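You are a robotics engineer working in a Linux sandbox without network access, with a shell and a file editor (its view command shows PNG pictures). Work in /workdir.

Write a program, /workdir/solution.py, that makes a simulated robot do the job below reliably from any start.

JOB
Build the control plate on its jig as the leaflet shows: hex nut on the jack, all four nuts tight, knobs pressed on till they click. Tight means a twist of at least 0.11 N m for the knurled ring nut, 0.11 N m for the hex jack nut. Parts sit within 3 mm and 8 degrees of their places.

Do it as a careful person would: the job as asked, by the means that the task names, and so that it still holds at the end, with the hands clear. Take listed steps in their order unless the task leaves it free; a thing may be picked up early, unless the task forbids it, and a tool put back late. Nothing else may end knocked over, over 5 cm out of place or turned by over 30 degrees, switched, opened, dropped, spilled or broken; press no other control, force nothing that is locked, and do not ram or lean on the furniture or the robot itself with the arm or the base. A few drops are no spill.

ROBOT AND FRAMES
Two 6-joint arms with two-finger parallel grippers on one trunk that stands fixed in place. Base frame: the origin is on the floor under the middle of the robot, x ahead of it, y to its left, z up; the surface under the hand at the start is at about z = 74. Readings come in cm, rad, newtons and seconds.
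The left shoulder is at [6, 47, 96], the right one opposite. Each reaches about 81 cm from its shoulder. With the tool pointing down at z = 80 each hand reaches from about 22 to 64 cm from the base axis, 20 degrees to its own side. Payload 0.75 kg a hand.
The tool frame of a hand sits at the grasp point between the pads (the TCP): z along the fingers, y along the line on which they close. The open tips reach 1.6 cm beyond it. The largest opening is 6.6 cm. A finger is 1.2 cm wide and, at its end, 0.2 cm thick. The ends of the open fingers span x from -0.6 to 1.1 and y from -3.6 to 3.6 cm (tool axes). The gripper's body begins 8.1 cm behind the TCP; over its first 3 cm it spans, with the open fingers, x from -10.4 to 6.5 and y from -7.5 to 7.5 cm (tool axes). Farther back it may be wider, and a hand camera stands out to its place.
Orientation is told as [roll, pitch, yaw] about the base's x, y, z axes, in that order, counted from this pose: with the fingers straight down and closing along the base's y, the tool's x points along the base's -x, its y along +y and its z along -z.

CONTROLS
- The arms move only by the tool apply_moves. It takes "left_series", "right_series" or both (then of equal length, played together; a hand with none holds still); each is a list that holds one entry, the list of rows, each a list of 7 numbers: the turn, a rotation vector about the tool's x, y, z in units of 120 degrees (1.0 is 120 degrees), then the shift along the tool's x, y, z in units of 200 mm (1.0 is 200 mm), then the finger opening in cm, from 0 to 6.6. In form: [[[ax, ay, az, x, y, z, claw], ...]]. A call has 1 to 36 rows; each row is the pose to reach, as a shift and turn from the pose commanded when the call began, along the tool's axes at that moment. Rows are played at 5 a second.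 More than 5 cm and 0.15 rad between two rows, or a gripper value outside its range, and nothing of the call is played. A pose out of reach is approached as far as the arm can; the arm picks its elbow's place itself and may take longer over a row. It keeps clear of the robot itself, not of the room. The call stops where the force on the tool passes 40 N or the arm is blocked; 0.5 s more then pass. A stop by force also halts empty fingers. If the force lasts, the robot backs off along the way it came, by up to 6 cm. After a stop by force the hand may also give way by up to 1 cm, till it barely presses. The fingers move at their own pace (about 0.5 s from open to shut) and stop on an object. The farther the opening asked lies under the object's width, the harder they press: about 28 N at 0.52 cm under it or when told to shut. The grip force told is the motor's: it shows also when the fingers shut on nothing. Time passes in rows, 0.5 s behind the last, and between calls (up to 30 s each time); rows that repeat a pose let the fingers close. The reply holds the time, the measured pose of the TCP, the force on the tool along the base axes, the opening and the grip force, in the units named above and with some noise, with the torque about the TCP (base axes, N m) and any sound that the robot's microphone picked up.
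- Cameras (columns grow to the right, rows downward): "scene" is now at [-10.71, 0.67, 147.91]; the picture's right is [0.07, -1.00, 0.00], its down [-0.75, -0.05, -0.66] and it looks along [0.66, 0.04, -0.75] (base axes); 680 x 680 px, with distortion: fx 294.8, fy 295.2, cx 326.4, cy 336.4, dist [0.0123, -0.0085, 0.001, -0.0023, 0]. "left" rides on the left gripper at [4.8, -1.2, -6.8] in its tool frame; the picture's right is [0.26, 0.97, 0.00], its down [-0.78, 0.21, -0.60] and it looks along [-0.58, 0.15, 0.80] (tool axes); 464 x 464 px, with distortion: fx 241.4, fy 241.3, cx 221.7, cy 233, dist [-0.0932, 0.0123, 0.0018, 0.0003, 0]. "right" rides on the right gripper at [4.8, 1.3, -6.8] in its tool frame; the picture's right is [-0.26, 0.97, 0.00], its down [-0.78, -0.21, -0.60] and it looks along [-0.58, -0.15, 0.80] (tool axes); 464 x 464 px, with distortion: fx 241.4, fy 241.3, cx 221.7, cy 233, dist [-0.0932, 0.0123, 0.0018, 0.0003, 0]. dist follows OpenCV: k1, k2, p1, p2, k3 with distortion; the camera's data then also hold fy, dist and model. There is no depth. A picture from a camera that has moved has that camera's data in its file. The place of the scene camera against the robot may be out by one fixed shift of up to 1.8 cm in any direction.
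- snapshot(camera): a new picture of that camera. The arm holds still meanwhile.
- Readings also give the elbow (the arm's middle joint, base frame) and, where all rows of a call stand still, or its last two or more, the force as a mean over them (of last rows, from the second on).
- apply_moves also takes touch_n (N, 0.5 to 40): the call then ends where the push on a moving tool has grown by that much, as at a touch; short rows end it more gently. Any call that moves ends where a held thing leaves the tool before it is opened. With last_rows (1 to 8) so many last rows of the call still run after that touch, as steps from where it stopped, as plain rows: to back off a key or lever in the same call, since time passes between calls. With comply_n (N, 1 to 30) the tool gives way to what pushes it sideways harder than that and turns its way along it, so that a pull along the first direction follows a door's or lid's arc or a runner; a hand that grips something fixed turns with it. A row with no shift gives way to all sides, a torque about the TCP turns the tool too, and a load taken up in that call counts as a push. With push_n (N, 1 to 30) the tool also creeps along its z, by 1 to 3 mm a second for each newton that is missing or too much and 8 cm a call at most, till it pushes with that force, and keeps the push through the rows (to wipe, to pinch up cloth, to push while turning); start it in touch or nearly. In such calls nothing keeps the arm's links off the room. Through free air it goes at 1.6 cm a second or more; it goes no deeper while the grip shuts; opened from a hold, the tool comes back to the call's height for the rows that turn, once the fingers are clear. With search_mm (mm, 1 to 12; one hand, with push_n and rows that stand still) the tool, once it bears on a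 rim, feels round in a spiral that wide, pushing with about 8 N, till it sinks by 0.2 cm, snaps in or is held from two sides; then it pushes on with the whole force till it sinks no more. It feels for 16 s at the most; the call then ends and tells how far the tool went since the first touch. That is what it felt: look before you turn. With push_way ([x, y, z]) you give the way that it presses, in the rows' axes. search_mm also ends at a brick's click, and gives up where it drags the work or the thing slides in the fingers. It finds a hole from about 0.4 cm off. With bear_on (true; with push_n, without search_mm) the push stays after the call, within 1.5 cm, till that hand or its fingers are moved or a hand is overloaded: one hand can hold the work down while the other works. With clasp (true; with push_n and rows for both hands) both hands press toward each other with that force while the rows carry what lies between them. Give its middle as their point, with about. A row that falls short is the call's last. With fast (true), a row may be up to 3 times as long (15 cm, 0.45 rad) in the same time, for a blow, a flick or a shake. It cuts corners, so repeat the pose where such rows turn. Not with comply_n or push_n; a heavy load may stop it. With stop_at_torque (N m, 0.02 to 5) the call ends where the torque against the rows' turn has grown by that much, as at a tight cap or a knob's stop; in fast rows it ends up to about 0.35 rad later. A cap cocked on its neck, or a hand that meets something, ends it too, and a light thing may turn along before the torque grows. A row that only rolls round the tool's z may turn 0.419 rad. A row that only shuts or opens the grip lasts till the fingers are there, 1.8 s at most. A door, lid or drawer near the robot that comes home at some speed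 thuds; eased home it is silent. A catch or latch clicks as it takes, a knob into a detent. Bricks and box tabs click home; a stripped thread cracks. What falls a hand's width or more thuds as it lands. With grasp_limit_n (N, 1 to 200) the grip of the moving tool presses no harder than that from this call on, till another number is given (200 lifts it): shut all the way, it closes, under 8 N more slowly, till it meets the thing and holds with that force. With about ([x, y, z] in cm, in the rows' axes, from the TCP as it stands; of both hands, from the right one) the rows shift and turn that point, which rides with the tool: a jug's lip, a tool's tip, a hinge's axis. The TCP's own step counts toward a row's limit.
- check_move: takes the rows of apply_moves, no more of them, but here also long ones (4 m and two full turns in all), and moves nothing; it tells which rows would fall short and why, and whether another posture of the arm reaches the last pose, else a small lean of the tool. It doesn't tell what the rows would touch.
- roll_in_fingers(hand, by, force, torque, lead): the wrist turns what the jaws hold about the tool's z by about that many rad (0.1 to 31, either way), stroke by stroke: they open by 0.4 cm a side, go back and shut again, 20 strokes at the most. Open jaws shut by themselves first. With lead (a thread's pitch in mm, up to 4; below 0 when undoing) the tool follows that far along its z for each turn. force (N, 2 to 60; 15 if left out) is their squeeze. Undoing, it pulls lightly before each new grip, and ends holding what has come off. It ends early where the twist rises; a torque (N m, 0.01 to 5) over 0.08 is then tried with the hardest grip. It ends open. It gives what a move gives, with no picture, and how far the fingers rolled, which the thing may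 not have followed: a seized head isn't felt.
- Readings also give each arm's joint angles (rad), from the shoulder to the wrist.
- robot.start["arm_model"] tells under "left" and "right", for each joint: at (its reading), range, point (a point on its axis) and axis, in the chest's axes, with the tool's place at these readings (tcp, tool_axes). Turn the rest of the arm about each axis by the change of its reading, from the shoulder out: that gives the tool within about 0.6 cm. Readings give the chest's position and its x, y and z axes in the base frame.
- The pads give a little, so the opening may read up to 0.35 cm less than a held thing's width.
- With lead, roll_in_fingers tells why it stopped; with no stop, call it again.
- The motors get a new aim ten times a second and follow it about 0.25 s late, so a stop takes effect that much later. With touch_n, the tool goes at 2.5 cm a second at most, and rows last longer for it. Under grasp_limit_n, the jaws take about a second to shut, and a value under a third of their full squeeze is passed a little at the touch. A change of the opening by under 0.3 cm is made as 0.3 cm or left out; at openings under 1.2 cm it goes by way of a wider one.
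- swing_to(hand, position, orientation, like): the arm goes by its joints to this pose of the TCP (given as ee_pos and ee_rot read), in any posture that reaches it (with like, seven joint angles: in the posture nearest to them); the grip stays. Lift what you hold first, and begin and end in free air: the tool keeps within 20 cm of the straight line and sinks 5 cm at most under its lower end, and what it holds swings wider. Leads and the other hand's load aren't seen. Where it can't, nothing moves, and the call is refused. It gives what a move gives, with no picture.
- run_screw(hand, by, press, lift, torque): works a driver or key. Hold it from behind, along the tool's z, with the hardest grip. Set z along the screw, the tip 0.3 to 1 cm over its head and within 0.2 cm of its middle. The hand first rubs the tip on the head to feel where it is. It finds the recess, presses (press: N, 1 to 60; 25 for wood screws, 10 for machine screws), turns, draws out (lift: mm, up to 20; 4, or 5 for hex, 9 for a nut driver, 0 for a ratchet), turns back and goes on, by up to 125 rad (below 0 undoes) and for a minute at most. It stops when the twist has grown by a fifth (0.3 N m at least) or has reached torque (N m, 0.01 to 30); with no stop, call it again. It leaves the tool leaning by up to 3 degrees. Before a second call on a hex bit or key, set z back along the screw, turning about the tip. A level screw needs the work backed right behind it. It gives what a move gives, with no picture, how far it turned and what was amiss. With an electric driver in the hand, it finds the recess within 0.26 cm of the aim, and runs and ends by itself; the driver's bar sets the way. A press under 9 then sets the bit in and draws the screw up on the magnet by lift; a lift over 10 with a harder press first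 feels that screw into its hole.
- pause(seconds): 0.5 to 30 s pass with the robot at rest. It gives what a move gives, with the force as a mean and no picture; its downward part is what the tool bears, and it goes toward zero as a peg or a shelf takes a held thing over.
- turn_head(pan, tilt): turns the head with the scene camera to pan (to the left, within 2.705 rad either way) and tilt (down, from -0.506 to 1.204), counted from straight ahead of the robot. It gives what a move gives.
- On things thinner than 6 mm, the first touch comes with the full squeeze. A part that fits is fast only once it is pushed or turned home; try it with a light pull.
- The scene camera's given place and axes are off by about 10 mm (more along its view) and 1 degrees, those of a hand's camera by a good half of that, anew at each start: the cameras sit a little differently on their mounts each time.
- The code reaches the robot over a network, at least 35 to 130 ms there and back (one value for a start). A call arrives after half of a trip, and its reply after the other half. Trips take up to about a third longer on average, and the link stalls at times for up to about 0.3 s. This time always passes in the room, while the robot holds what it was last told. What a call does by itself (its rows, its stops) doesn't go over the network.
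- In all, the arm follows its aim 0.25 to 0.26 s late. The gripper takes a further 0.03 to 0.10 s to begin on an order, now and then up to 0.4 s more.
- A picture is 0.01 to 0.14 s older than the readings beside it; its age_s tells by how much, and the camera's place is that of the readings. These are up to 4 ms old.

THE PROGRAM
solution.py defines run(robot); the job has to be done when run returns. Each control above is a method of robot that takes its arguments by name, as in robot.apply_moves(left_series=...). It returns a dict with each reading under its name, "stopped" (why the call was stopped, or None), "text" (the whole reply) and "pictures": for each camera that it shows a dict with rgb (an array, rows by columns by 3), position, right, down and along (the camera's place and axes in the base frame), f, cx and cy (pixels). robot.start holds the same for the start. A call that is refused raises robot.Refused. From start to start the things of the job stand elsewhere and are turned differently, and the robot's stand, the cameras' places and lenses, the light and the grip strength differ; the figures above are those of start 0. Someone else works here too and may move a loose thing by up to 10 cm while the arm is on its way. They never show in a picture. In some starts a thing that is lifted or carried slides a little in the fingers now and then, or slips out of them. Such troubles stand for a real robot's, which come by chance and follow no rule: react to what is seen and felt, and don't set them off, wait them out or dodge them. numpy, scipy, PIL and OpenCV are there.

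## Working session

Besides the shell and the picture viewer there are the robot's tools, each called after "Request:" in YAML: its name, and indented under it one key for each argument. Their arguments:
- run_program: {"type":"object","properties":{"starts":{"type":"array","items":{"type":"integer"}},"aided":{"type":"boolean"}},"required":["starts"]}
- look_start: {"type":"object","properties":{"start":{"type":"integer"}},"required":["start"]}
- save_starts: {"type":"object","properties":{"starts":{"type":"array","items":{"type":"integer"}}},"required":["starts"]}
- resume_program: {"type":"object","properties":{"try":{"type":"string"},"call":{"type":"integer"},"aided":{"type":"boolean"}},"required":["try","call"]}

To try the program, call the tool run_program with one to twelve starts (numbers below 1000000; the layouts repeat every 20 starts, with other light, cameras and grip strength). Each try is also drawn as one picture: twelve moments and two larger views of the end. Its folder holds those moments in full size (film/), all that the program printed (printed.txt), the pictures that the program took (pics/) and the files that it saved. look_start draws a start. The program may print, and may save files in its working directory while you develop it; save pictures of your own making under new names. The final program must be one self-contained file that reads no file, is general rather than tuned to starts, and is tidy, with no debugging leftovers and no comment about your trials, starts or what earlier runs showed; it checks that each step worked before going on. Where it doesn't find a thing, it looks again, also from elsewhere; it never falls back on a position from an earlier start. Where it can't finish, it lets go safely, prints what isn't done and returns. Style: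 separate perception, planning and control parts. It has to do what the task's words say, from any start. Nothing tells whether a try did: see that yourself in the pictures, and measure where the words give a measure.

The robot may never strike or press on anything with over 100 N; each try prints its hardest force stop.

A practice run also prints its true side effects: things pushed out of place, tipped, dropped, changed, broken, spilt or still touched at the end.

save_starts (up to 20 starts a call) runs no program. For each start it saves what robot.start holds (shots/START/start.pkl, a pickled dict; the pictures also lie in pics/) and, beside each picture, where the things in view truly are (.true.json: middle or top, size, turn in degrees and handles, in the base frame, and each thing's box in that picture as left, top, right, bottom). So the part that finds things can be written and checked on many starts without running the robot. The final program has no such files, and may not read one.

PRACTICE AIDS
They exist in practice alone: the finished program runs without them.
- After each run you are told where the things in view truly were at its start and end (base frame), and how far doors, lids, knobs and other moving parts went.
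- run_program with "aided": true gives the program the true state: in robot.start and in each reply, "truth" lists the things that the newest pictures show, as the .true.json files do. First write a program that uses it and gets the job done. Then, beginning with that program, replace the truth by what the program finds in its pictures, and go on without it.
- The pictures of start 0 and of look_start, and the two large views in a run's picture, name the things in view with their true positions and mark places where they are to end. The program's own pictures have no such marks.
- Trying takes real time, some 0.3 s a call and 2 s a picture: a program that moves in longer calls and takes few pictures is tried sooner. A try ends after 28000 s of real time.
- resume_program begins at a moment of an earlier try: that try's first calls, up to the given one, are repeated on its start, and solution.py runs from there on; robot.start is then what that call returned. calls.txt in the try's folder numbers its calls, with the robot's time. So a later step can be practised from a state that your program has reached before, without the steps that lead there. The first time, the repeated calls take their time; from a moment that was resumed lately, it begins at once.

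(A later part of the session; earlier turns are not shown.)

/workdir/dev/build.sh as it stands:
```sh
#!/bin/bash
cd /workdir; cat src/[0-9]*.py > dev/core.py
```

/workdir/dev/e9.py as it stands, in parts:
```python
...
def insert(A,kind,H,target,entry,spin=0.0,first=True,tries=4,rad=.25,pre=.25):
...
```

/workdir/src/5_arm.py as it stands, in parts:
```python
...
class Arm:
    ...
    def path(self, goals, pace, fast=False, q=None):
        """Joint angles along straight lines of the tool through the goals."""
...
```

```bash
cd /workdir; sed -n 1,380p src/8_job.py
```

```text
# ============================================================ control: handling the parts

SEATING_TORQUE, TIGHT_TORQUE = 0.07, 0.13
OVER_THE_WASHER = NUT_SEAT + 0.05           # fingers that shut lower than this catch on its edge
LEAD = 0.012                                # how far a nut goes down for each rad


class Hands:
    """Both arms at the bench; one works while the other waits aside."""

    def __init__(self, robot, bench):
        self.robot, self.bench = robot, bench
        self.arms = [Arm(robot, side) for side in ("left", "right")]
        self.arm = None                     # the one at work
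        self.held, self.grip = None, None   # the kind of part in it, and its pose in the tool frame

    def nearest_arm(self, point):
        return min(self.arms, key=lambda arm: norm((point - arm.shoulder)[:2]))

    def obstacles(self, part=None, *beside):
        """All that is known, but for a part that is to be handled."""
        if part and part.kind is PLATE and part.T[2, 3] > 1:
            beside += (FOOT_OF_STAND,)
        return Obstacles([*FIXTURES, (PLATFORM, self.arms[0].cal.base), *self.bench.bodies(part),
                          *[(shape, np.eye(4)) for shape in beside]])

    @property
    def load(self):
        return Part(self.held, self.arm.tool @ self.grip)

    @staticmethod
    def waiting_place(arm):
        side = np.sign(arm.linkage.shoulder[1])
        return arm.cal.base @ upright((27, 36 * side, BENCH_HEIGHT + 22), -0.5 * side) @ hold(0, 0, 0)

    def park(self):
        if self.arm:
            self.go(self.arm, self.waiting_place(self.arm), FULL_OPEN)
            self.arm.swing(self.arm.order)
            self.arm = None

    def choose(self, arm):
        if arm is not self.arm:
            self.park()
            self.arm = arm

    def go(self, arm, goal, claw=None):
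        """Take a hand to a pose, over everything that lies between."""
        self.choose(arm)
        points = hand_points(arm.opening, arm.opening if claw is None else claw)
        if self.held:
            points = np.vstack([points, carry(self.grip, self.held.shape.points[::3] - UP * self.held.slide)])
        way = plan_way(arm, self.obstacles(), shifted(goal, -arm.beyond_reach(goal)), points)
        if not arm.in_step:
            arm.move(way[0])
            arm.swing(arm.order)
        if self.held:
            arm.move(*way)
        else:
            arm.move(*way, claw=claw, pace=4, fast=True)

    def rise(self, height):
        T = shifted(self.arm.tool, UP * height)
        self.arm.move(shifted(T, -self.arm.beyond_reach(T) * 0.5), pace=0.8)

    def look(self, *beside):
        """A picture from the hand at work, with its calibration brought up to date."""
        view = self.arm.snapshot()
        if not self.held:
            sight_fingers(self.arm, view)
        hiding = self.bench.bodies() + [part.body for part in beside] + ([self.load.body] if self.held else [])
        sight_station(self.arm, view, hiding)
        return view

    def look_at(self, arm, point, distance, *attitude):
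        self.go(arm, plan_look(arm, self.obstacles(), point, distance, *attitude), FULL_OPEN)
        return self.look()

    def calibrate(self, arm):
        """Learn from the fingers and the station where an arm and its camera truly are."""
        for roll in (0, 1.2, -1.2):
            arm.cal = Calibration(arm.linkage, arm.cal.base, arm.told_mount)
            self.go(arm, plan_look(arm, self.obstacles(), np.zeros(3), 18, roll), 1.5)
            for opening in (1.5, 3.5, FULL_OPEN):
                arm.grip(opening)
                view = arm.snapshot()
                sight_fingers(arm, view)
            view.T = inverse(arm.cal.base) @ view.T
            station = find_station(view)
            if station is None:
                continue
            arm.cal.base = inverse(station)
            arm.locate(view)
            sight_station(arm, view)
            middle = np.array([0, 2.5 * np.sign(arm.shoulder[1]), 1])
            views = [self.look_at(arm, middle, distance, *deg(attitude)) for distance, *attitude in
                     ((12, -70, 12, 0), (10, -140, 0, 12), (9, 0, 25, -12), (10, 140, 15, 0), (8, 70, 0, 12), (7, 0, 0, 0))]
            if all(view.placed for view in views[-3:]):
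                return
        raise Trouble("the jig is not to be seen")

    def pick(self, plan):
        arm, part, kind = plan.arm, plan.part, plan.part.kind
        top = carry(part.T, kind.shape.corners)[:, 2].max()
        goal = part.T @ plan.grasp
        self.go(arm, shifted(goal, UP * (top + 1.2 - carry(goal, TIP)[2])), kind.grip_width + SPREAD_TO_TAKE)
        view, others = self.look(), FIXTURES + self.bench.bodies(part)
        tilt = 0.002 if tilt_of(part.T) < 0.03 else 0.05
        seen = refit(view, part, loose(0.25, 0.01 + tilt, tilt, 0.1), others, shift=12)
        note('seen', kind.name, seen.score, untwist(seen.T @ inverse(part.T), part.middle))
        SHOW(view, [seen], 'seen')
        if seen.score < kind.outline:
            raise Trouble(f"the {kind.name} is no longer where it was")
        part.T = seen.T
        goal = part.T @ plan.grasp
        arm.move(shifted(goal, UP * 0.7), pace=0.8)
        miss = arm.glide(shifted(goal, UP * 0.15 * plan.touch), sideways=0.14)
        if plan.touch:
            miss[2] = max(0, arm.sink(shifted(goal, -UP * 0.3), firmness=0.3, pace=0.18) - 0.3)
        if abs(miss[2]) > (0.55 if kind is KNOB else 0.3):
            raise Trouble(f"the fingers did not get down round the {kind.name}")
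        arm.grip(0)
        note('grip', miss, arm.opening, arm.reply[arm.side + '_grasp_force'], arm.tip)
        if not -0.32 < arm.opening - kind.grip_width < 0.15:
            raise Trouble(f"the fingers missed the {kind.name}")
        self.bench.loose.remove(part)
        self.held, self.grip = kind, inverse(arm.tool) @ part.T
        self.grip[1, 3] -= carry(self.grip, UP * kind.grip_height)[1] * (kind is not PLATE)
        if self.look_at_load() < kind.outline - 0.1:
            arm.grip(kind.grip_width + SPREAD_TO_TAKE)
            self.held, part.fallen = None, kind is not PLATE
            self.bench.loose.append(part)
            raise Trouble(f"the {kind.name} has tipped in the fingers")
        self.rise(2.5)
        self.feel_load()

    def holds(self):
        return self.held is not None and self.arm.opening > 0.4 * self.held.grip_width

    def feel_load(self):
        if not self.holds():
            raise Trouble(f"the {self.held.name} has left the fingers")

    def look_at_load(self):
        self.feel_load()
        self.grip, score = sight_held(self.look(), self.held, self.grip, FIXTURES + self.bench.bodies())
        return score

    def anchor_load(self, z):
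        """Slide the held part along the line of sight to the height at which it was felt to touch."""
        T = self.load.T
        sight = T[:3, 3] - (self.arm.tool @ self.arm.cal.mount)[:3, 3]
        if abs(z - T[2, 3]) < 0.3:
            self.grip = inverse(self.arm.tool) @ shifted(T, sight * (z - T[2, 3]) / sight[2])

    def lower(self, goal, gate):
        """Come down to a tool pose with the held part; tells whether the part has passed the gate."""
        arm, point = self.arm, self.grip[:3, 3]
        floor = carry(goal, point)[2]
        passed = np.inf if gate is None else max(gate - 0.2, floor + 0.15)
        start = shifted(goal, UP * (max(0.1, (gate or 0) - floor) + 0.2))
        if self.load.T[2, 3] > carry(start, point)[2] + 0.7:
            arm.move(shifted(start, UP * 0.45), pace=0.35)
        arm.glide(start, point, 0.06, 0.1)
        left = arm.sink(goal, point)
        for radius in (0.2, 0.3):
            if floor + left > passed or left > 0.15 and gate and self.held in (POT, JACK):
                arm.wiggle(radius, 0.05, {JACK: 0.04, POT: 0.02, PLATE: 0.015}.get(self.held, 0))
                note('wiggled', self.load.T[:3, 3] - carry(goal, point))
                left = arm.sink(goal, point)
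        return floor + left <= passed

    def put(self, target, gate=None, extra=0.3):
        """Lower the held part, past a rim at the height gate, and let it go; gives the part as it was left."""
        arm, kind, obstacles = self.arm, self.held, self.obstacles()
        above = UP * (max(0.1, (gate or 0) - target[2, 3]) + max(0.8, kind.slide))

        def plan():
            cost, turned, gap = plan_setting(arm, obstacles, kind, self.grip, target, extra)
            if np.isinf(cost):
                raise Trouble(f"the {kind.name} cannot be set down as it is held")
            return shifted(turned @ inverse(self.grip), UP * gap)

        goal = plan()
        self.go(arm, shifted(goal, above))
        if self.look_at_load() < kind.outline and gate:
            raise Trouble(f"the {kind.name} is not to be seen in the fingers")
        for attempt in range(4):
            before, goal = goal, plan()
            if attempt or norm(untwist(goal @ inverse(before), arm.tip) * [1, 1, 1, 8, 8, 8]) > 0.4:
                arm.move(shifted(arm.tool, UP * 1.0), shifted(goal, above + UP * 0.3), shifted(goal, above), pace=0.6)
                if not attempt:
                    self.look_at_load()
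                    goal = plan()
            if self.lower(goal, gate):
                part = self.load
                self.let_go()
                return part
            self.look_at_load()
            self.anchor_load(gate)
        raise Trouble(f"the {kind.name} does not go into its place")

    def set_aside(self):
        """Put the held part down on the free spot that suits its grip best."""
        obstacles = self.obstacles()
        self.rise(2.5)
        self.look_at_load()
        places = [place for place in waysides(self.arms, obstacles, self.held) if place[2, 3] != PEG_TOP]
        return self.put(plan_aside(self.arm, obstacles, self.held, self.grip, places), extra=1.5)

    def let_go(self):
        self.arm.relax()
        if self.arm.opening > 0.08:
            self.arm.grip(self.arm.opening + 1.2)
        self.held = None
        self.rise(2.6)

    def poise_over(self, part, point, opening):
        """Bring the finger tips just over a point of a part; gives the tool pose that touches it."""
        arm = self.nearest_arm(point)
        goal = plan_touch(arm, self.obstacles(part), point, opening)
        self.go(arm, shifted(goal, UP * (SHAFT_TOP + 2 - point[2])), opening)
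        self.look()
        arm.move(shifted(goal, UP * 0.7), pace=0.8)
        arm.glide(shifted(goal, UP * 0.2))
        return goal

    def drag(self, part):
        """Draw a part that cannot be taken into the open, with shut fingers; tells where they have left it."""
        top = carry(part.T, part.kind.shape.corners)[:, 2].max()
        shift = plan_drag(self.obstacles(part), part)
        self.poise_over(part, np.r_[carry(part.T, part.kind.core)[:2], top], 0)
        self.arm.wipe(shift)
        note('dragged', shift, self.arm.tip, self.arm.force)
        self.bench.loose.remove(part)
        self.rise(3.5)
        return part.middle + shift

    def tamp(self, part):
        """Press lightly on a part that sits too high, with a finger on either side of its post."""
        shoulder = {POT: 1.28, JACK: 2.2}.get(part.kind, part.kind.height)
        goal = self.poise_over(part, carry(part.T, UP * shoulder), 1.3)
        self.arm.sink(shifted(goal, -UP * 0.8), firmness=0.6)
        self.arm.wiggle(0.05, 0.05, turns=2)
        self.arm.relax()
        self.rise(2.6)
        self.arm.grip(3.2)

    def press_home(self, knob):
        """Press a knob down with shut fingers until it clicks."""
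        self.poise_over(knob, carry(knob.T, UP * KNOB.height), 0)
        arm = self.arm
        clicks, start = arm.clicks, arm.tip
        for _ in range(24):
            stopped = arm.play([arm.order + arm.bearing(0.3) + arm.steps((start - arm.tip) * [0.5, 0.5, 0])] * 2)
            note('press', arm.tip, arm.force, stopped, arm.clicks > clicks)
            if stopped or arm.clicks > clicks or start[2] - arm.tip[2] > 1:
                break
        arm.relax()
        self.rise(1.5)
        arm.grip(3.2)
        if arm.clicks == clicks:
            raise Trouble("the knob does not click")

    def take_nut(self, nut, brief=False):
        """Grip a nut at the start of a stroke; tells how far it can be turned, and how far the wrist sways."""
        arm, width = self.arm, nut.kind.grip_width
        height = max(nut.T[2, 3], NUT_SEAT + 0.19)
        start, arc, sway, afresh = plan_stroke(arm, nut, height, brief)
        if afresh or norm(arm.tip - nut.middle) > 1.2:
            self.go(arm, shifted(start, UP * 2.5), width + SPREAD_TO_TURN)
            self.look()
            arm.move(shifted(start, UP * 0.6), pace=0.8)
        else:
            back = wrap(yaw_of(start @ inverse(arm.tool)) - 2.5) + 2.5
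            arm.check(arm.follow(arm.circling(nut.middle, back, 0.36, sway), free=False, fast=True))
        for _ in range(8):
            arm.glide(start, sideways=0.13 if nut.turned else 0.08, over=0.1,
                      under=finger_ends(start, width).min() - OVER_THE_WASHER)
            arm.steady()
            ends, off = finger_ends(arm.tool, width), norm((arm.tip - carry(start, TIP))[:2])
            note('poised', ends, off)
            if ends.min() > OVER_THE_WASHER and ends.max() < height + 0.15 and off < 0.3:
                arm.clamp(0.2)
                rise = finger_ends(arm.tool, width).mean() - ends.mean()
                note('regrip', rise, arm.opening, arm.tip)
                if rise > 0.3:
                    raise Trouble(f"the fingers have jumped on the {nut.kind.name}")
                off_the_washer = arm.opening < width - 0.02 or ends.min() + rise > NUT_SEAT + 0.15
                if -0.32 < arm.opening - width < 0.2 and off_the_washer:
                    return arc, sway
                arm.steady(width + SPREAD_TO_TURN)
                self.rise(1.0)
            elif ends.max() > height + 0.3:
                self.rise(1.0)
        raise Trouble(f"the fingers missed the {nut.kind.name}")

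    def turn_nut(self, nut, arc, sway, **options):
        """Turn the gripped nut clockwise; tells why the arm stopped short, if it did."""
        arm, roll = self.arm, self.arm.q[5]
        route = arm.circling(nut.middle, -arc, 0.36 if options.get("fast") else 0.13, sway)
        stopped = arm.follow(route, free=False, **options)
        gone = arm.q[5] - roll
        note('stroke', list(options.values()), sway, arc, gone, bool(stopped), arm.moment, arm.tip, arm.force, arm.opening, (arm.q - arm.order)[5])
        z = max(nut.T[2, 3] - LEAD * gone * (nut.turned > 3), NUT_SEAT)
        nut.T, nut.turned = upright([*nut.T[:2, 3], z], yaw_of(arm.tool @ pose(R=FINGERS_DOWN))), nut.turned + gone
        return stopped or ""

    def look_at_nut(self, nut):
        view = self.look()
        seen = refit(view, nut, loose(0.04, 0.12, 0.02, 0.05), FIXTURES + self.bench.bodies(nut), swing=0.54)
        note('nut', nut.turned, seen.score, seen.T[:3, 3], np.degrees(tilt_of(seen.T)), yaw_of(inverse(nut.T) @ seen.T))
        SHOW(view, [seen], 'nut')
        if seen.score < 0.35:
            raise Trouble(f"the {nut.kind.name} is not to be seen on its post")
        nut.T = upright(seen.T[:3, 3], yaw_of(seen.T))

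    def tighten(self, nut):
        """Tighten a seated nut; tells whether the twist has passed TIGHT_TORQUE in two grips."""
        passes = misses = 0
        while misses < 2 + passes:
            self.take_nut(nut, brief=True)
            if "torque" in self.turn_nut(nut, 0.7, 0, stop_at_torque=TIGHT_TORQUE):
                self.turn_nut(nut, 0.12 if nut.kind is HEX_NUT else 0.25, 0)    # a stop lets the hand swing back
                passes += 1
            else:
                misses += 1
            self.arm.steady(nut.kind.grip_width + SPREAD_TO_TURN)
            if passes == 2:
                return True
            self.look_at_nut(nut)
        return False

    def screw_down(self, nut):
        """Run a nut down stroke by stroke until it is seated, and tighten it."""
        self.choose(self.nearest_arm(nut.middle))
        limit, seen_at, stops = nut.turned + 60, nut.turned, 0
        while nut.turned < limit and stops < 7:
            stopped = self.turn_nut(nut, *self.take_nut(nut), fast=True, stop_at_torque=SEATING_TORQUE)
            self.arm.steady(nut.kind.grip_width + SPREAD_TO_TURN)
            stops += bool(stopped)
            if stopped or nut.turned > seen_at + 9:
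                self.look_at_nut(nut)
                seen_at = nut.turned
            if stopped and nut.T[2, 3] < NUT_SEAT + 0.22 and self.tighten(nut):
                self.rise(2.6)
                return
        raise Trouble(f"the {nut.kind.name} does not get tight")


# ============================================================ the job

BENCH_SPOTS = [(-9, 22), (9, 24), (12, 8), (-9, 6), (-9, -10), (10, -8)]
BOARD_SPOTS, JIG_SPOTS = [(0, -18), (8, -18)], [(0, -4.2), (0, 4.2)]
MOST_TROUBLES, MOST_TASKS = 10, 120


class Job:
    """Builds the control plate, always doing the first thing that is wanting."""

    def __init__(self, robot):
        self.robot, self.bench = robot, Bench()
        self.hands = Hands(robot, self.bench)
        self.steps = [step for stage in STAGES for step in stage]
        self.askew = collections.Counter()      # how often a part on the jig has been seen to sit badly
        self.troubles = collections.Counter()   # how often a step has gone wrong
        self.fastened = set()                   # tight nuts, and knobs that have clicked

    def set_up(self):
        hands = self.hands
        for arm in hands.arms:
            arm.swing(arm.cal.joints(hands.waiting_place(arm)))
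        station = find_station(View(self.robot.start["pictures"]["scene"]))
        for pan in (0, 0.35, -0.35):
            if station is None:
                self.robot.turn_head(pan=pan, tilt=0.9)
                station = find_station(View(self.robot.snapshot(camera="scene")["pictures"]["scene"]))
        if station is None:
```

```bash
cd /workdir; sed -n 381,720p src/8_job.py
```

```text
            raise Trouble("the jig is not to be seen")
        base = inverse(station)
        for arm in hands.arms:
            arm.cal.base = base
            hands.calibrate(arm)
            base = arm.cal.base
            if not self.bench.all(PLATE):
                self.survey(PLATE_STAND, (PLATE,), 14, arm=arm)
            for x, y in BENCH_SPOTS:
                if (y > 0) == (arm.side == "left"):
                    self.survey((x, y), TALL_PARTS, 19, arm=arm)
        for spot in BOARD_SPOTS:
            self.survey(spot, RINGS, 8, arm=arm)
        self.steps = plan_order(hands.arms)

    # ---- looking for parts

    def survey(self, spot, kinds, distance, roll=0.0, arm=None):
        point, distance = np.array([*spot[:2], 0.0]), max(distance, 13 * (PLATE in kinds))
        view = self.hands.look_at(arm or self.hands.nearest_arm(point), point, distance, roll)
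        self.bench.take_in(view, kinds, point, 1.1 * distance + 1)
        return view

    def scrutinise(self, kind, point):
        """Look at a point from three sides for a small part, whichever way up it lies."""
        views = [self.hands.look_at(self.hands.nearest_arm(point), point, 6, roll) for roll in (0, 2.1, -2.1)]
        return self.bench.take_in_fallen(views, kind, point)

    def retrieve(self, kind, spot):
        """Look for a part that was lost near a spot."""
        known, views = len(self.bench.all(kind)), []
        for distance, roll in ((9, 0.0), (13, 1.6), (13, -1.6)):
            views.append(self.survey(spot, (kind,), distance, roll))
            if len(self.bench.all(kind)) > known:
                return
        if kind is not PLATE:
            for point in odd_places(views, kind, np.array([*spot[:2], 0.0]), 13, FIXTURES + self.bench.bodies()):
                if self.scrutinise(kind, point):
                    return

    def search(self, kind):
        """Look over the bench, quickly and then thoroughly, until a loose part of a kind is known."""
        spots = BOARD_SPOTS * (kind in RINGS) + [PLATE_STAND] * (kind is PLATE) + BENCH_SPOTS
        kinds = next(kinds for kinds in (RINGS, TALL_PARTS, (PLATE,)) if kind in kinds)
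        for spot in spots:
            if not self.bench.all(kind):
                self.survey(spot, kinds, 8 if kind in RINGS else 19)
        for spot in JIG_SPOTS + spots:
            if not self.bench.all(kind):
                self.retrieve(kind, spot)
        return self.bench.all(kind)

    def note_down(self, part):
        """Remember a part that was set aside, looking for it if it is not seen there."""
        view = self.hands.look(part)
        z = PLATE_STAND[2] if part.kind is PLATE else PEG_TOP * any(norm(part.T[:3, 3] - peg) < 0.8 for peg in PEGS)
        expected = Part(part.kind, upright([*part.T[:2, 3], z], yaw_of(part.T)))
        seen = refit(view, expected, loose(0.2, 0.01, 0.002, 0.08), FIXTURES + self.bench.bodies(), shift=8)
        note('put', part.kind.name, seen.score, seen.T[:3, 3])
        SHOW(view, [seen], 'put')
        if seen.score > part.kind.outline:
            self.bench.loose.append(seen)
        else:
            self.retrieve(part.kind, part.middle)

    # ---- checking the work

    def sight(self, colours, step, closely, yaw=0.0):
        part = self.bench.built.get(step)
        expected = part or Part(step.kind, step.pose(step.rest, yaw))
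        under_a_nut = step.kind is WASHER and self.uppermost(step) is not step
        return sight_step(colours, step, expected, FIXTURES + self.bench.bodies(part), closely and not under_a_nut)

    def record(self, step, verdict, seen):
        """Take in what was seen of a step's part."""
        built = self.bench.built
        if verdict == MISSING:
            built.pop(step, None)
            self.fastened.discard(step)
        elif verdict != HIDDEN:
            part = built.setdefault(step, seen)
            exact = verdict == ASKEW or step.kind in NUTS + (KNOB,)
            part.T = seen.T if exact else step.pose(step.rest)
            self.bench.loose = [other for other in self.bench.loose
                                if other.kind is not step.kind or norm(other.middle - part.middle) > 1]
        self.askew[step] = self.askew[step] + 1 if verdict == ASKEW else 0

    def inspect(self, step):
        """Look closely, from up to three sides, whether a step's part sits in its place."""
        point, sightings = step.pose(step.rest)[:3, 3], {}
        arm, was_built = self.hands.nearest_arm(point), step in self.bench.built
        for roll, tilt in ((0, 0), (0.9, 0.2), (-0.9, -0.2)):
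            view = self.hands.look_at(arm, point, 5, roll, deg(18), tilt)
            verdict, seen = self.sight(Colours(view, []), step, True)
            again, sightings[verdict] = verdict in sightings, seen
            if verdict == SEATED or again and verdict != HIDDEN:
                break
        verdict = next(verdict for verdict in (SEATED, ASKEW, MISSING, HIDDEN) if verdict in sightings)
        seen = sightings[verdict]
        if self.is_locked(step) and seen.score < step.kind.outline + 0.07:
            verdict = HIDDEN
        unclear = verdict == ASKEW and seen.score < step.kind.outline + 0.07 and step.kind is not PLATE
        if unclear and self.uppermost(step) is step and not (was_built and self.bench.built[step].turned):
            self.record(step, MISSING, None)
            seen = self.scrutinise(step.kind, carry(seen.T, step.kind.core))
            if seen and not sits_nearly(step, seen):
                return
            verdict = MISSING if seen is None else SEATED if sits_right(step, seen) else ASKEW
        note('INSPECTED', step.kind.name, step.y, verdict)
        self.record(step, verdict, seen)
        if verdict == MISSING and was_built:
            self.retrieve(step.kind, point)

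    def review(self, view, latest=None):
        """Check all that a view shows of the work, and inspect what is in doubt."""
        colours, doubts = Colours(view, []), []
        for step, part in self.bench.built.items():
            if step is latest or step in self.fastened or self.is_locked(step):
                continue
            under = latest is not None and latest.covers(step)
            bare = self.uppermost(step) is step or under and step.kind is POT and latest.kind in (PLATE, WASHER)
            closely = bare and step.kind in (POT, JACK) and norm(part.middle - view.eye) < 15
            verdict, _ = self.sight(colours, step, closely)
            if verdict in (ASKEW, MISSING) or verdict == HIDDEN and under and step.kind is WASHER:
                doubts.append(step)
        for step in doubts:
            note('DOUBT', step.kind.name, step.y)
            self.inspect(step)

    def look_over(self):
        """Review the whole work from near by."""
        for spot in JIG_SPOTS:
            point = np.array([*spot, PLATE_SEAT])
            self.review(self.hands.look_at(self.hands.arm or self.hands.nearest_arm(point), point, 4, 0, deg(18)))

    def uppermost(self, step):
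        """The step whose part has to come off first to lay a step's place bare, or else that step."""
        covers = [other for other in self.bench.built if other.covers(step)]
        return self.uppermost(max(covers, key=lambda other: other.rest)) if covers else step

    def is_locked(self, step):
        """Whether a step's part lies under a nut that has been turned or a knob that has clicked."""
        return any(other.covers(step) and (other in self.fastened or part.turned > 0 or self.is_locked(other))
                   for other, part in self.bench.built.items())

    # ---- the tasks

    def plan(self, step):
        """The best carry of any part that suits a step, seen from near by."""
        hands, kind, checked, goal = self.hands, step.kind, [], step.pose(step.release)
        for roll in (0, 0, 1.2, -1.2) * 2:
            parts = checked or self.search(kind)
            if not parts:
                break
            plan = min((plan_carry(hands.arms, hands.obstacles(part), part, goal) for part in parts),
                       key=lambda plan: plan.cost)
            part, possible = plan.part, np.isfinite(plan.cost)
            note('plan', kind.name, plan.cost, plan.arm.side, part.T[:3, 3], np.degrees(np.arccos(-(part.T @ plan.grasp)[2, 2])), plan.touch, plan.direct, plan.target[:3, 3])
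            if checked and part.fallen:
                return min(plan, plan_righting(hands.arms, hands.obstacles(part), part), key=lambda plan: plan.cost)
            if checked:
                return plan
            if not part.fallen:
                kinds = (PLATE,) if kind is PLATE else RINGS + TALL_PARTS
                self.survey(part.middle, kinds, 7, roll, plan.arm if possible else None)
            if kind is not PLATE and (part.fallen or self.troubles[step] > 1 or not self.bench.near(kind, part.middle)):
                self.scrutinise(kind, carry(part.T, kind.core))
            checked = self.bench.near(kind, part.middle)
        self.troubles[step] += 3
        self.inspect(step)
        raise Trouble(f"no {kind.name} is to be found")

    def fetch(self, step):
        """Bring a part to its place on the jig, or to where it can better be taken."""
        if step.kind is PLATE:
            self.look_over()
            if self.next_task()[1] is not step:
                return
        hands, plan = self.hands, self.plan(step)
        if sits_right(step, plan.part):
            self.record(step, SEATED, plan.part)
        elif np.isinf(plan.cost) or self.troubles[step] == 5 and step.kind not in TALL_PARTS:
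            self.troubles[step] += 1
            self.retrieve(step.kind, hands.drag(plan.part))
        else:
            hands.pick(plan)
            if plan.direct:
                self.mount(step, plan.target)
            elif plan.target is None:
                self.troubles[step] += 1
                self.note_down(hands.set_aside())
            else:
                self.note_down(hands.put(plan.target, PIN_TOP if plan.target[2, 3] > 1 else None))

    def mount(self, step, target):
        """Put the held part in its place, and look how it and the rest sit."""
        arm, clicks = self.hands.arm, self.hands.arm.clicks
        left = self.hands.put(target, step.gate)
        view = self.hands.look(left)
        verdict, seen = self.sight(Colours(view, []), step, True, yaw_of(left.T))
        if verdict == SEATED:
            self.record(step, verdict, seen)
        else:
            self.bench.built[step] = Part(step.kind, step.pose(step.rest, yaw_of(left.T)))
            self.inspect(step)
        if step.kind is KNOB and step in self.bench.built and arm.clicks > clicks:
            self.fastened.add(step)
        self.review(view, step if step in self.bench.built else None)

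    def tamp(self, step):
        self.troubles[step] += 4 * self.is_locked(step)
        self.hands.tamp(self.bench.built[step])
        self.inspect(step)

    def take_off(self, step):
        """Take a part off the jig again."""
        hands, part = self.hands, self.bench.built.pop(step)
        self.troubles[step] += 1
        self.bench.loose.append(part)
        obstacles = hands.obstacles(part, *[TOP_OF_JIG] * (part.kind is PLATE))
        plan = plan_carry(hands.arms, obstacles, part, waysides(hands.arms, obstacles, part.kind)[0])
        if np.isinf(plan.cost):
            raise Trouble(f"the {step.kind.name} cannot be taken off")
        hands.pick(plan)
        self.askew[step] = 0
        self.note_down(hands.set_aside())

    def fasten(self, step):
        part = self.bench.built[step]
        if step.kind is KNOB:
            self.hands.press_home(part)
        else:
            self.hands.screw_down(part)
        self.fastened.add(step)
        self.review(self.hands.look())

    def next_task(self):
        """The first thing that is wanting and can be done, with its step; None when there is none."""
        built = self.bench.built
        for step in self.steps:
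            top = self.uppermost(step)
            if self.is_locked(step) or step in self.fastened:
                if step.kind is PLATE and self.askew[step]:
                    return self.tamp, step
                continue
            if step not in built:
                return (self.fetch, step) if top is step else (self.take_off, top)
            if self.askew[step] and not built[step].turned:
                twisted = step.kind is POT and abs(yaw_of(built[step].T)) > MOST_YAW
                return (self.tamp, step) if top is step and self.askew[step] < 3 and not twisted else (self.take_off, top)
            if step.kind in NUTS + (KNOB,):
                return self.fasten, step
        return None

    def recover(self, step):
        """Get the hand empty and clear, and find again what it has lost."""
        hands = self.hands
        for _ in range(4):
            try:
                if hands.arm is None:
                    return
                spot, lost = hands.arm.tip, None if hands.holds() else hands.held
                if hands.holds():
                    self.note_down(hands.set_aside())
                else:
                    hands.let_go()
                    if step in self.bench.built or norm((spot - step.pose(0)[:3, 3])[:2]) < 2.5 + 5 * (step.kind is PLATE):
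                        self.inspect(step)
                if lost and step not in self.bench.built:
                    self.retrieve(lost, spot)
                if step.kind in NUTS and step in self.bench.built:
                    self.inspect(PLATE_STEP)
                    self.look_over()
                return
            except Trouble as trouble:
                note('TROUBLE in recovery', trouble)
                print(f"While freeing the hand: {trouble}.")
        raise Trouble("the hand does not get free")

    def build(self):
        for _ in range(MOST_TASKS):
            if self.next_task() is None:
                return
            task, step = self.next_task()
            if self.troubles[step] > MOST_TROUBLES:
                raise Trouble(f"the {step.kind.name} keeps going wrong")
            CHECK(self, task.__name__, step)
            try:
                task(step)
            except Trouble as trouble:
                note('TROUBLE', trouble)
                print(f"Going on after a mishap: {trouble}.")
                self.troubles[step] += 1
                self.recover(step)
        raise Trouble("the parts keep coming off")

    def audit(self):
        """See whether the plate and the pots under it still sit right."""
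        for step in [PLATE_STEP] + POT_STEPS:
            self.inspect(step)

    def withdraw(self):
        """Leave the work with the hands empty and clear."""
        hands = self.hands
        for way_out in (hands.set_aside, hands.let_go, hands.let_go):
            try:
                if hands.held:
                    way_out()
                return hands.park()
            except Trouble as trouble:
                print(f"While withdrawing: {trouble}.")

    def shortcomings(self):
        """What is not done, in words."""
        for step in self.steps:
            name = step.kind.name + f" on post {POST_Y.index(step.y) + 1}" if step.y else step.kind.name
            if step not in self.bench.built:
                yield f"the {name} is not in place"
            elif self.askew[step]:
                yield f"the {name} sits askew"
            elif step.kind in NUTS + (KNOB,) and step not in self.fastened:
                yield f"the {name} is not fast"


def run(robot):
    job = Job(robot)
    try:
        job.set_up()
        job.build()
        job.audit()
    except Trouble as trouble:
        print(f"Stopped: {trouble}.")
    finally:
        job.withdraw()
    print("\n".join(f"Not done: {text}." for text in job.shortcomings()) or "The control plate is built.")
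```

```bash
cd /workdir; bash dev/build.sh; python3 -c "
import sys; sys.path.insert(0,'dev'); import core; print('ok', core.PLATE_STEP, len(core.POT_STEPS))"; mkdir -p old/src045; cp src/*.py old/src045/; cat dev/resume.json 2>/dev/null; cat dev/main.py; nproc
```

```text
ok <core.Step object at 0x7fc90f8923f0> 3
{"147":"/workdir/runs/035_start147/ck0540.pkl","150":"/workdir/runs/035_start150/ck0449.pkl","132":"/workdir/runs/034_start132/ck0467.pkl","155":"/workdir/runs/035_start155/ck0198.pkl","144":"/workdir/runs/035_start144/ck0323.pkl","120":"/workdir/runs/032_start120/ck0192.pkl"}
from harness import *
import traceback,json,sys
cv2.setNumThreads(1)
def shown(view,parts,tag,crop=True):
    items=[(p.kind.shape,p.T,(0,255,0)) for p in parts]
    if crop and parts[0].kind is not PLATE: im=overlay(view,items,3,parts[0].middle,70 if parts[0].kind in RINGS else 90); im=cv2.resize(im,(420,420),interpolation=cv2.INTER_AREA)
    else: im=overlay(view,items,1)
    cv2.putText(im,f'{core.CALLS[0]} {tag}',(4,30),0,.55,(0,255,255),2); cv2.imwrite(f'o{core.CALLS[0]:04d}_{tag}.jpg',im,[1,88])
    B=JOB[0].bench
    d=dict(T=view.T,tool=view.tool,opening=view.opening,parts=[(p.kind.name,p.T) for p in parts],bodies=[(p.kind.name,p.T) for p in B.built.values()],loose=[(p.kind.name,p.T) for p in B.loose],focal=view.focal,centre=view.centre,lens=view.lens,png=cv2.imencode('.png',view.rgb)[1])
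    pickle.dump(d,open(f'v{core.CALLS[0]:04d}_{tag}.pkl','wb'))
KINDS={k.name:k for k in RINGS+TALL_PARTS+(PLATE,)}
ALL=[s for st in STAGES for s in st]
def kind_of(n): return KINDS[n]
def step_of(i): return ALL[i]
core.Kind.__reduce__=lambda s:(kind_of,(s.name,))
core.Step.__reduce__=lambda s:(step_of,(ALL.index(s),))
JOB=[None]; TR=[None]; STOP=[None]; T0=time.time()
class Enough(Exception): pass
def check(job,task,step):
    for a in job.hands.arms: a.reply={k:v for k,v in a.reply.items() if k!='pictures'}
    pickle.dump((core.CALLS[0],job),open(f'ck{core.CALLS[0]:04d}.pkl','wb')); note('TASK',task,step.kind.name,step.y,'t',TIME[0],'cpu',round(time.process_time()),'real',round(time.time()-T0))
    if STOP[0] and STOP[0](task,step): raise Enough()
TIME=[0]
_take=Arm.take
def take(s,reply):
    _take(s,reply); TIME[0]=reply.get('time_s')
    if TR[0] and hasattr(s,'order'):
        names=[];f=sys._getframe(1)
        while f and len(names)<4: names.append(f.f_code.co_name); f=f.f_back
        pickle.dump(dict(n=core.CALLS[0],side=s.side,who=names,q=s.q,order=s.order.copy(),tip=s.tip,force=s.force,moment=s.moment,opening=s.opening,used=s.play_used.copy(),lag=s.lag.copy(),t=TIME[0],stopped=reply.get('stopped')),TR[0]); TR[0].flush()
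Arm.take=take
def start(robot,path=None):
    robot=begin(robot); core.SHOWN[0]=shown; core.CHECKS[0]=check; TR[0]=open('trace.pkl','wb')
    if path:
        job=load(path); job.robot=job.hands.robot=robot
        if not hasattr(job,'troubles'): job.troubles=collections.Counter()
        for a in job.hands.arms: a.robot=robot
    else: job=Job(robot)
    JOB[0]=job
    return job
def run(robot):
    path=None; s=os.getcwd().split('start')[-1]
    if robot.start['time_s']>0: path=json.load(open('/workdir/dev/resume.json'))[s]
    job=start(robot,path)
    import opts
    STOP[0]=lambda task,step: opts.stop(int(s),task,step,job)
    try:
        if not path: job.set_up()
        opts.before(int(s),job)
        job.build(); job.audit(); job.withdraw(); note('DONE'); print('DONE',core.CALLS[0],'calls',list(job.shortcomings())); opts.after(int(s),job)
    except Enough: note('ENOUGH'); opts.after(int(s),job)
    except Exception as e:
        note('FAILED',traceback.format_exc()); print('FAILED',repr(e))
2
```

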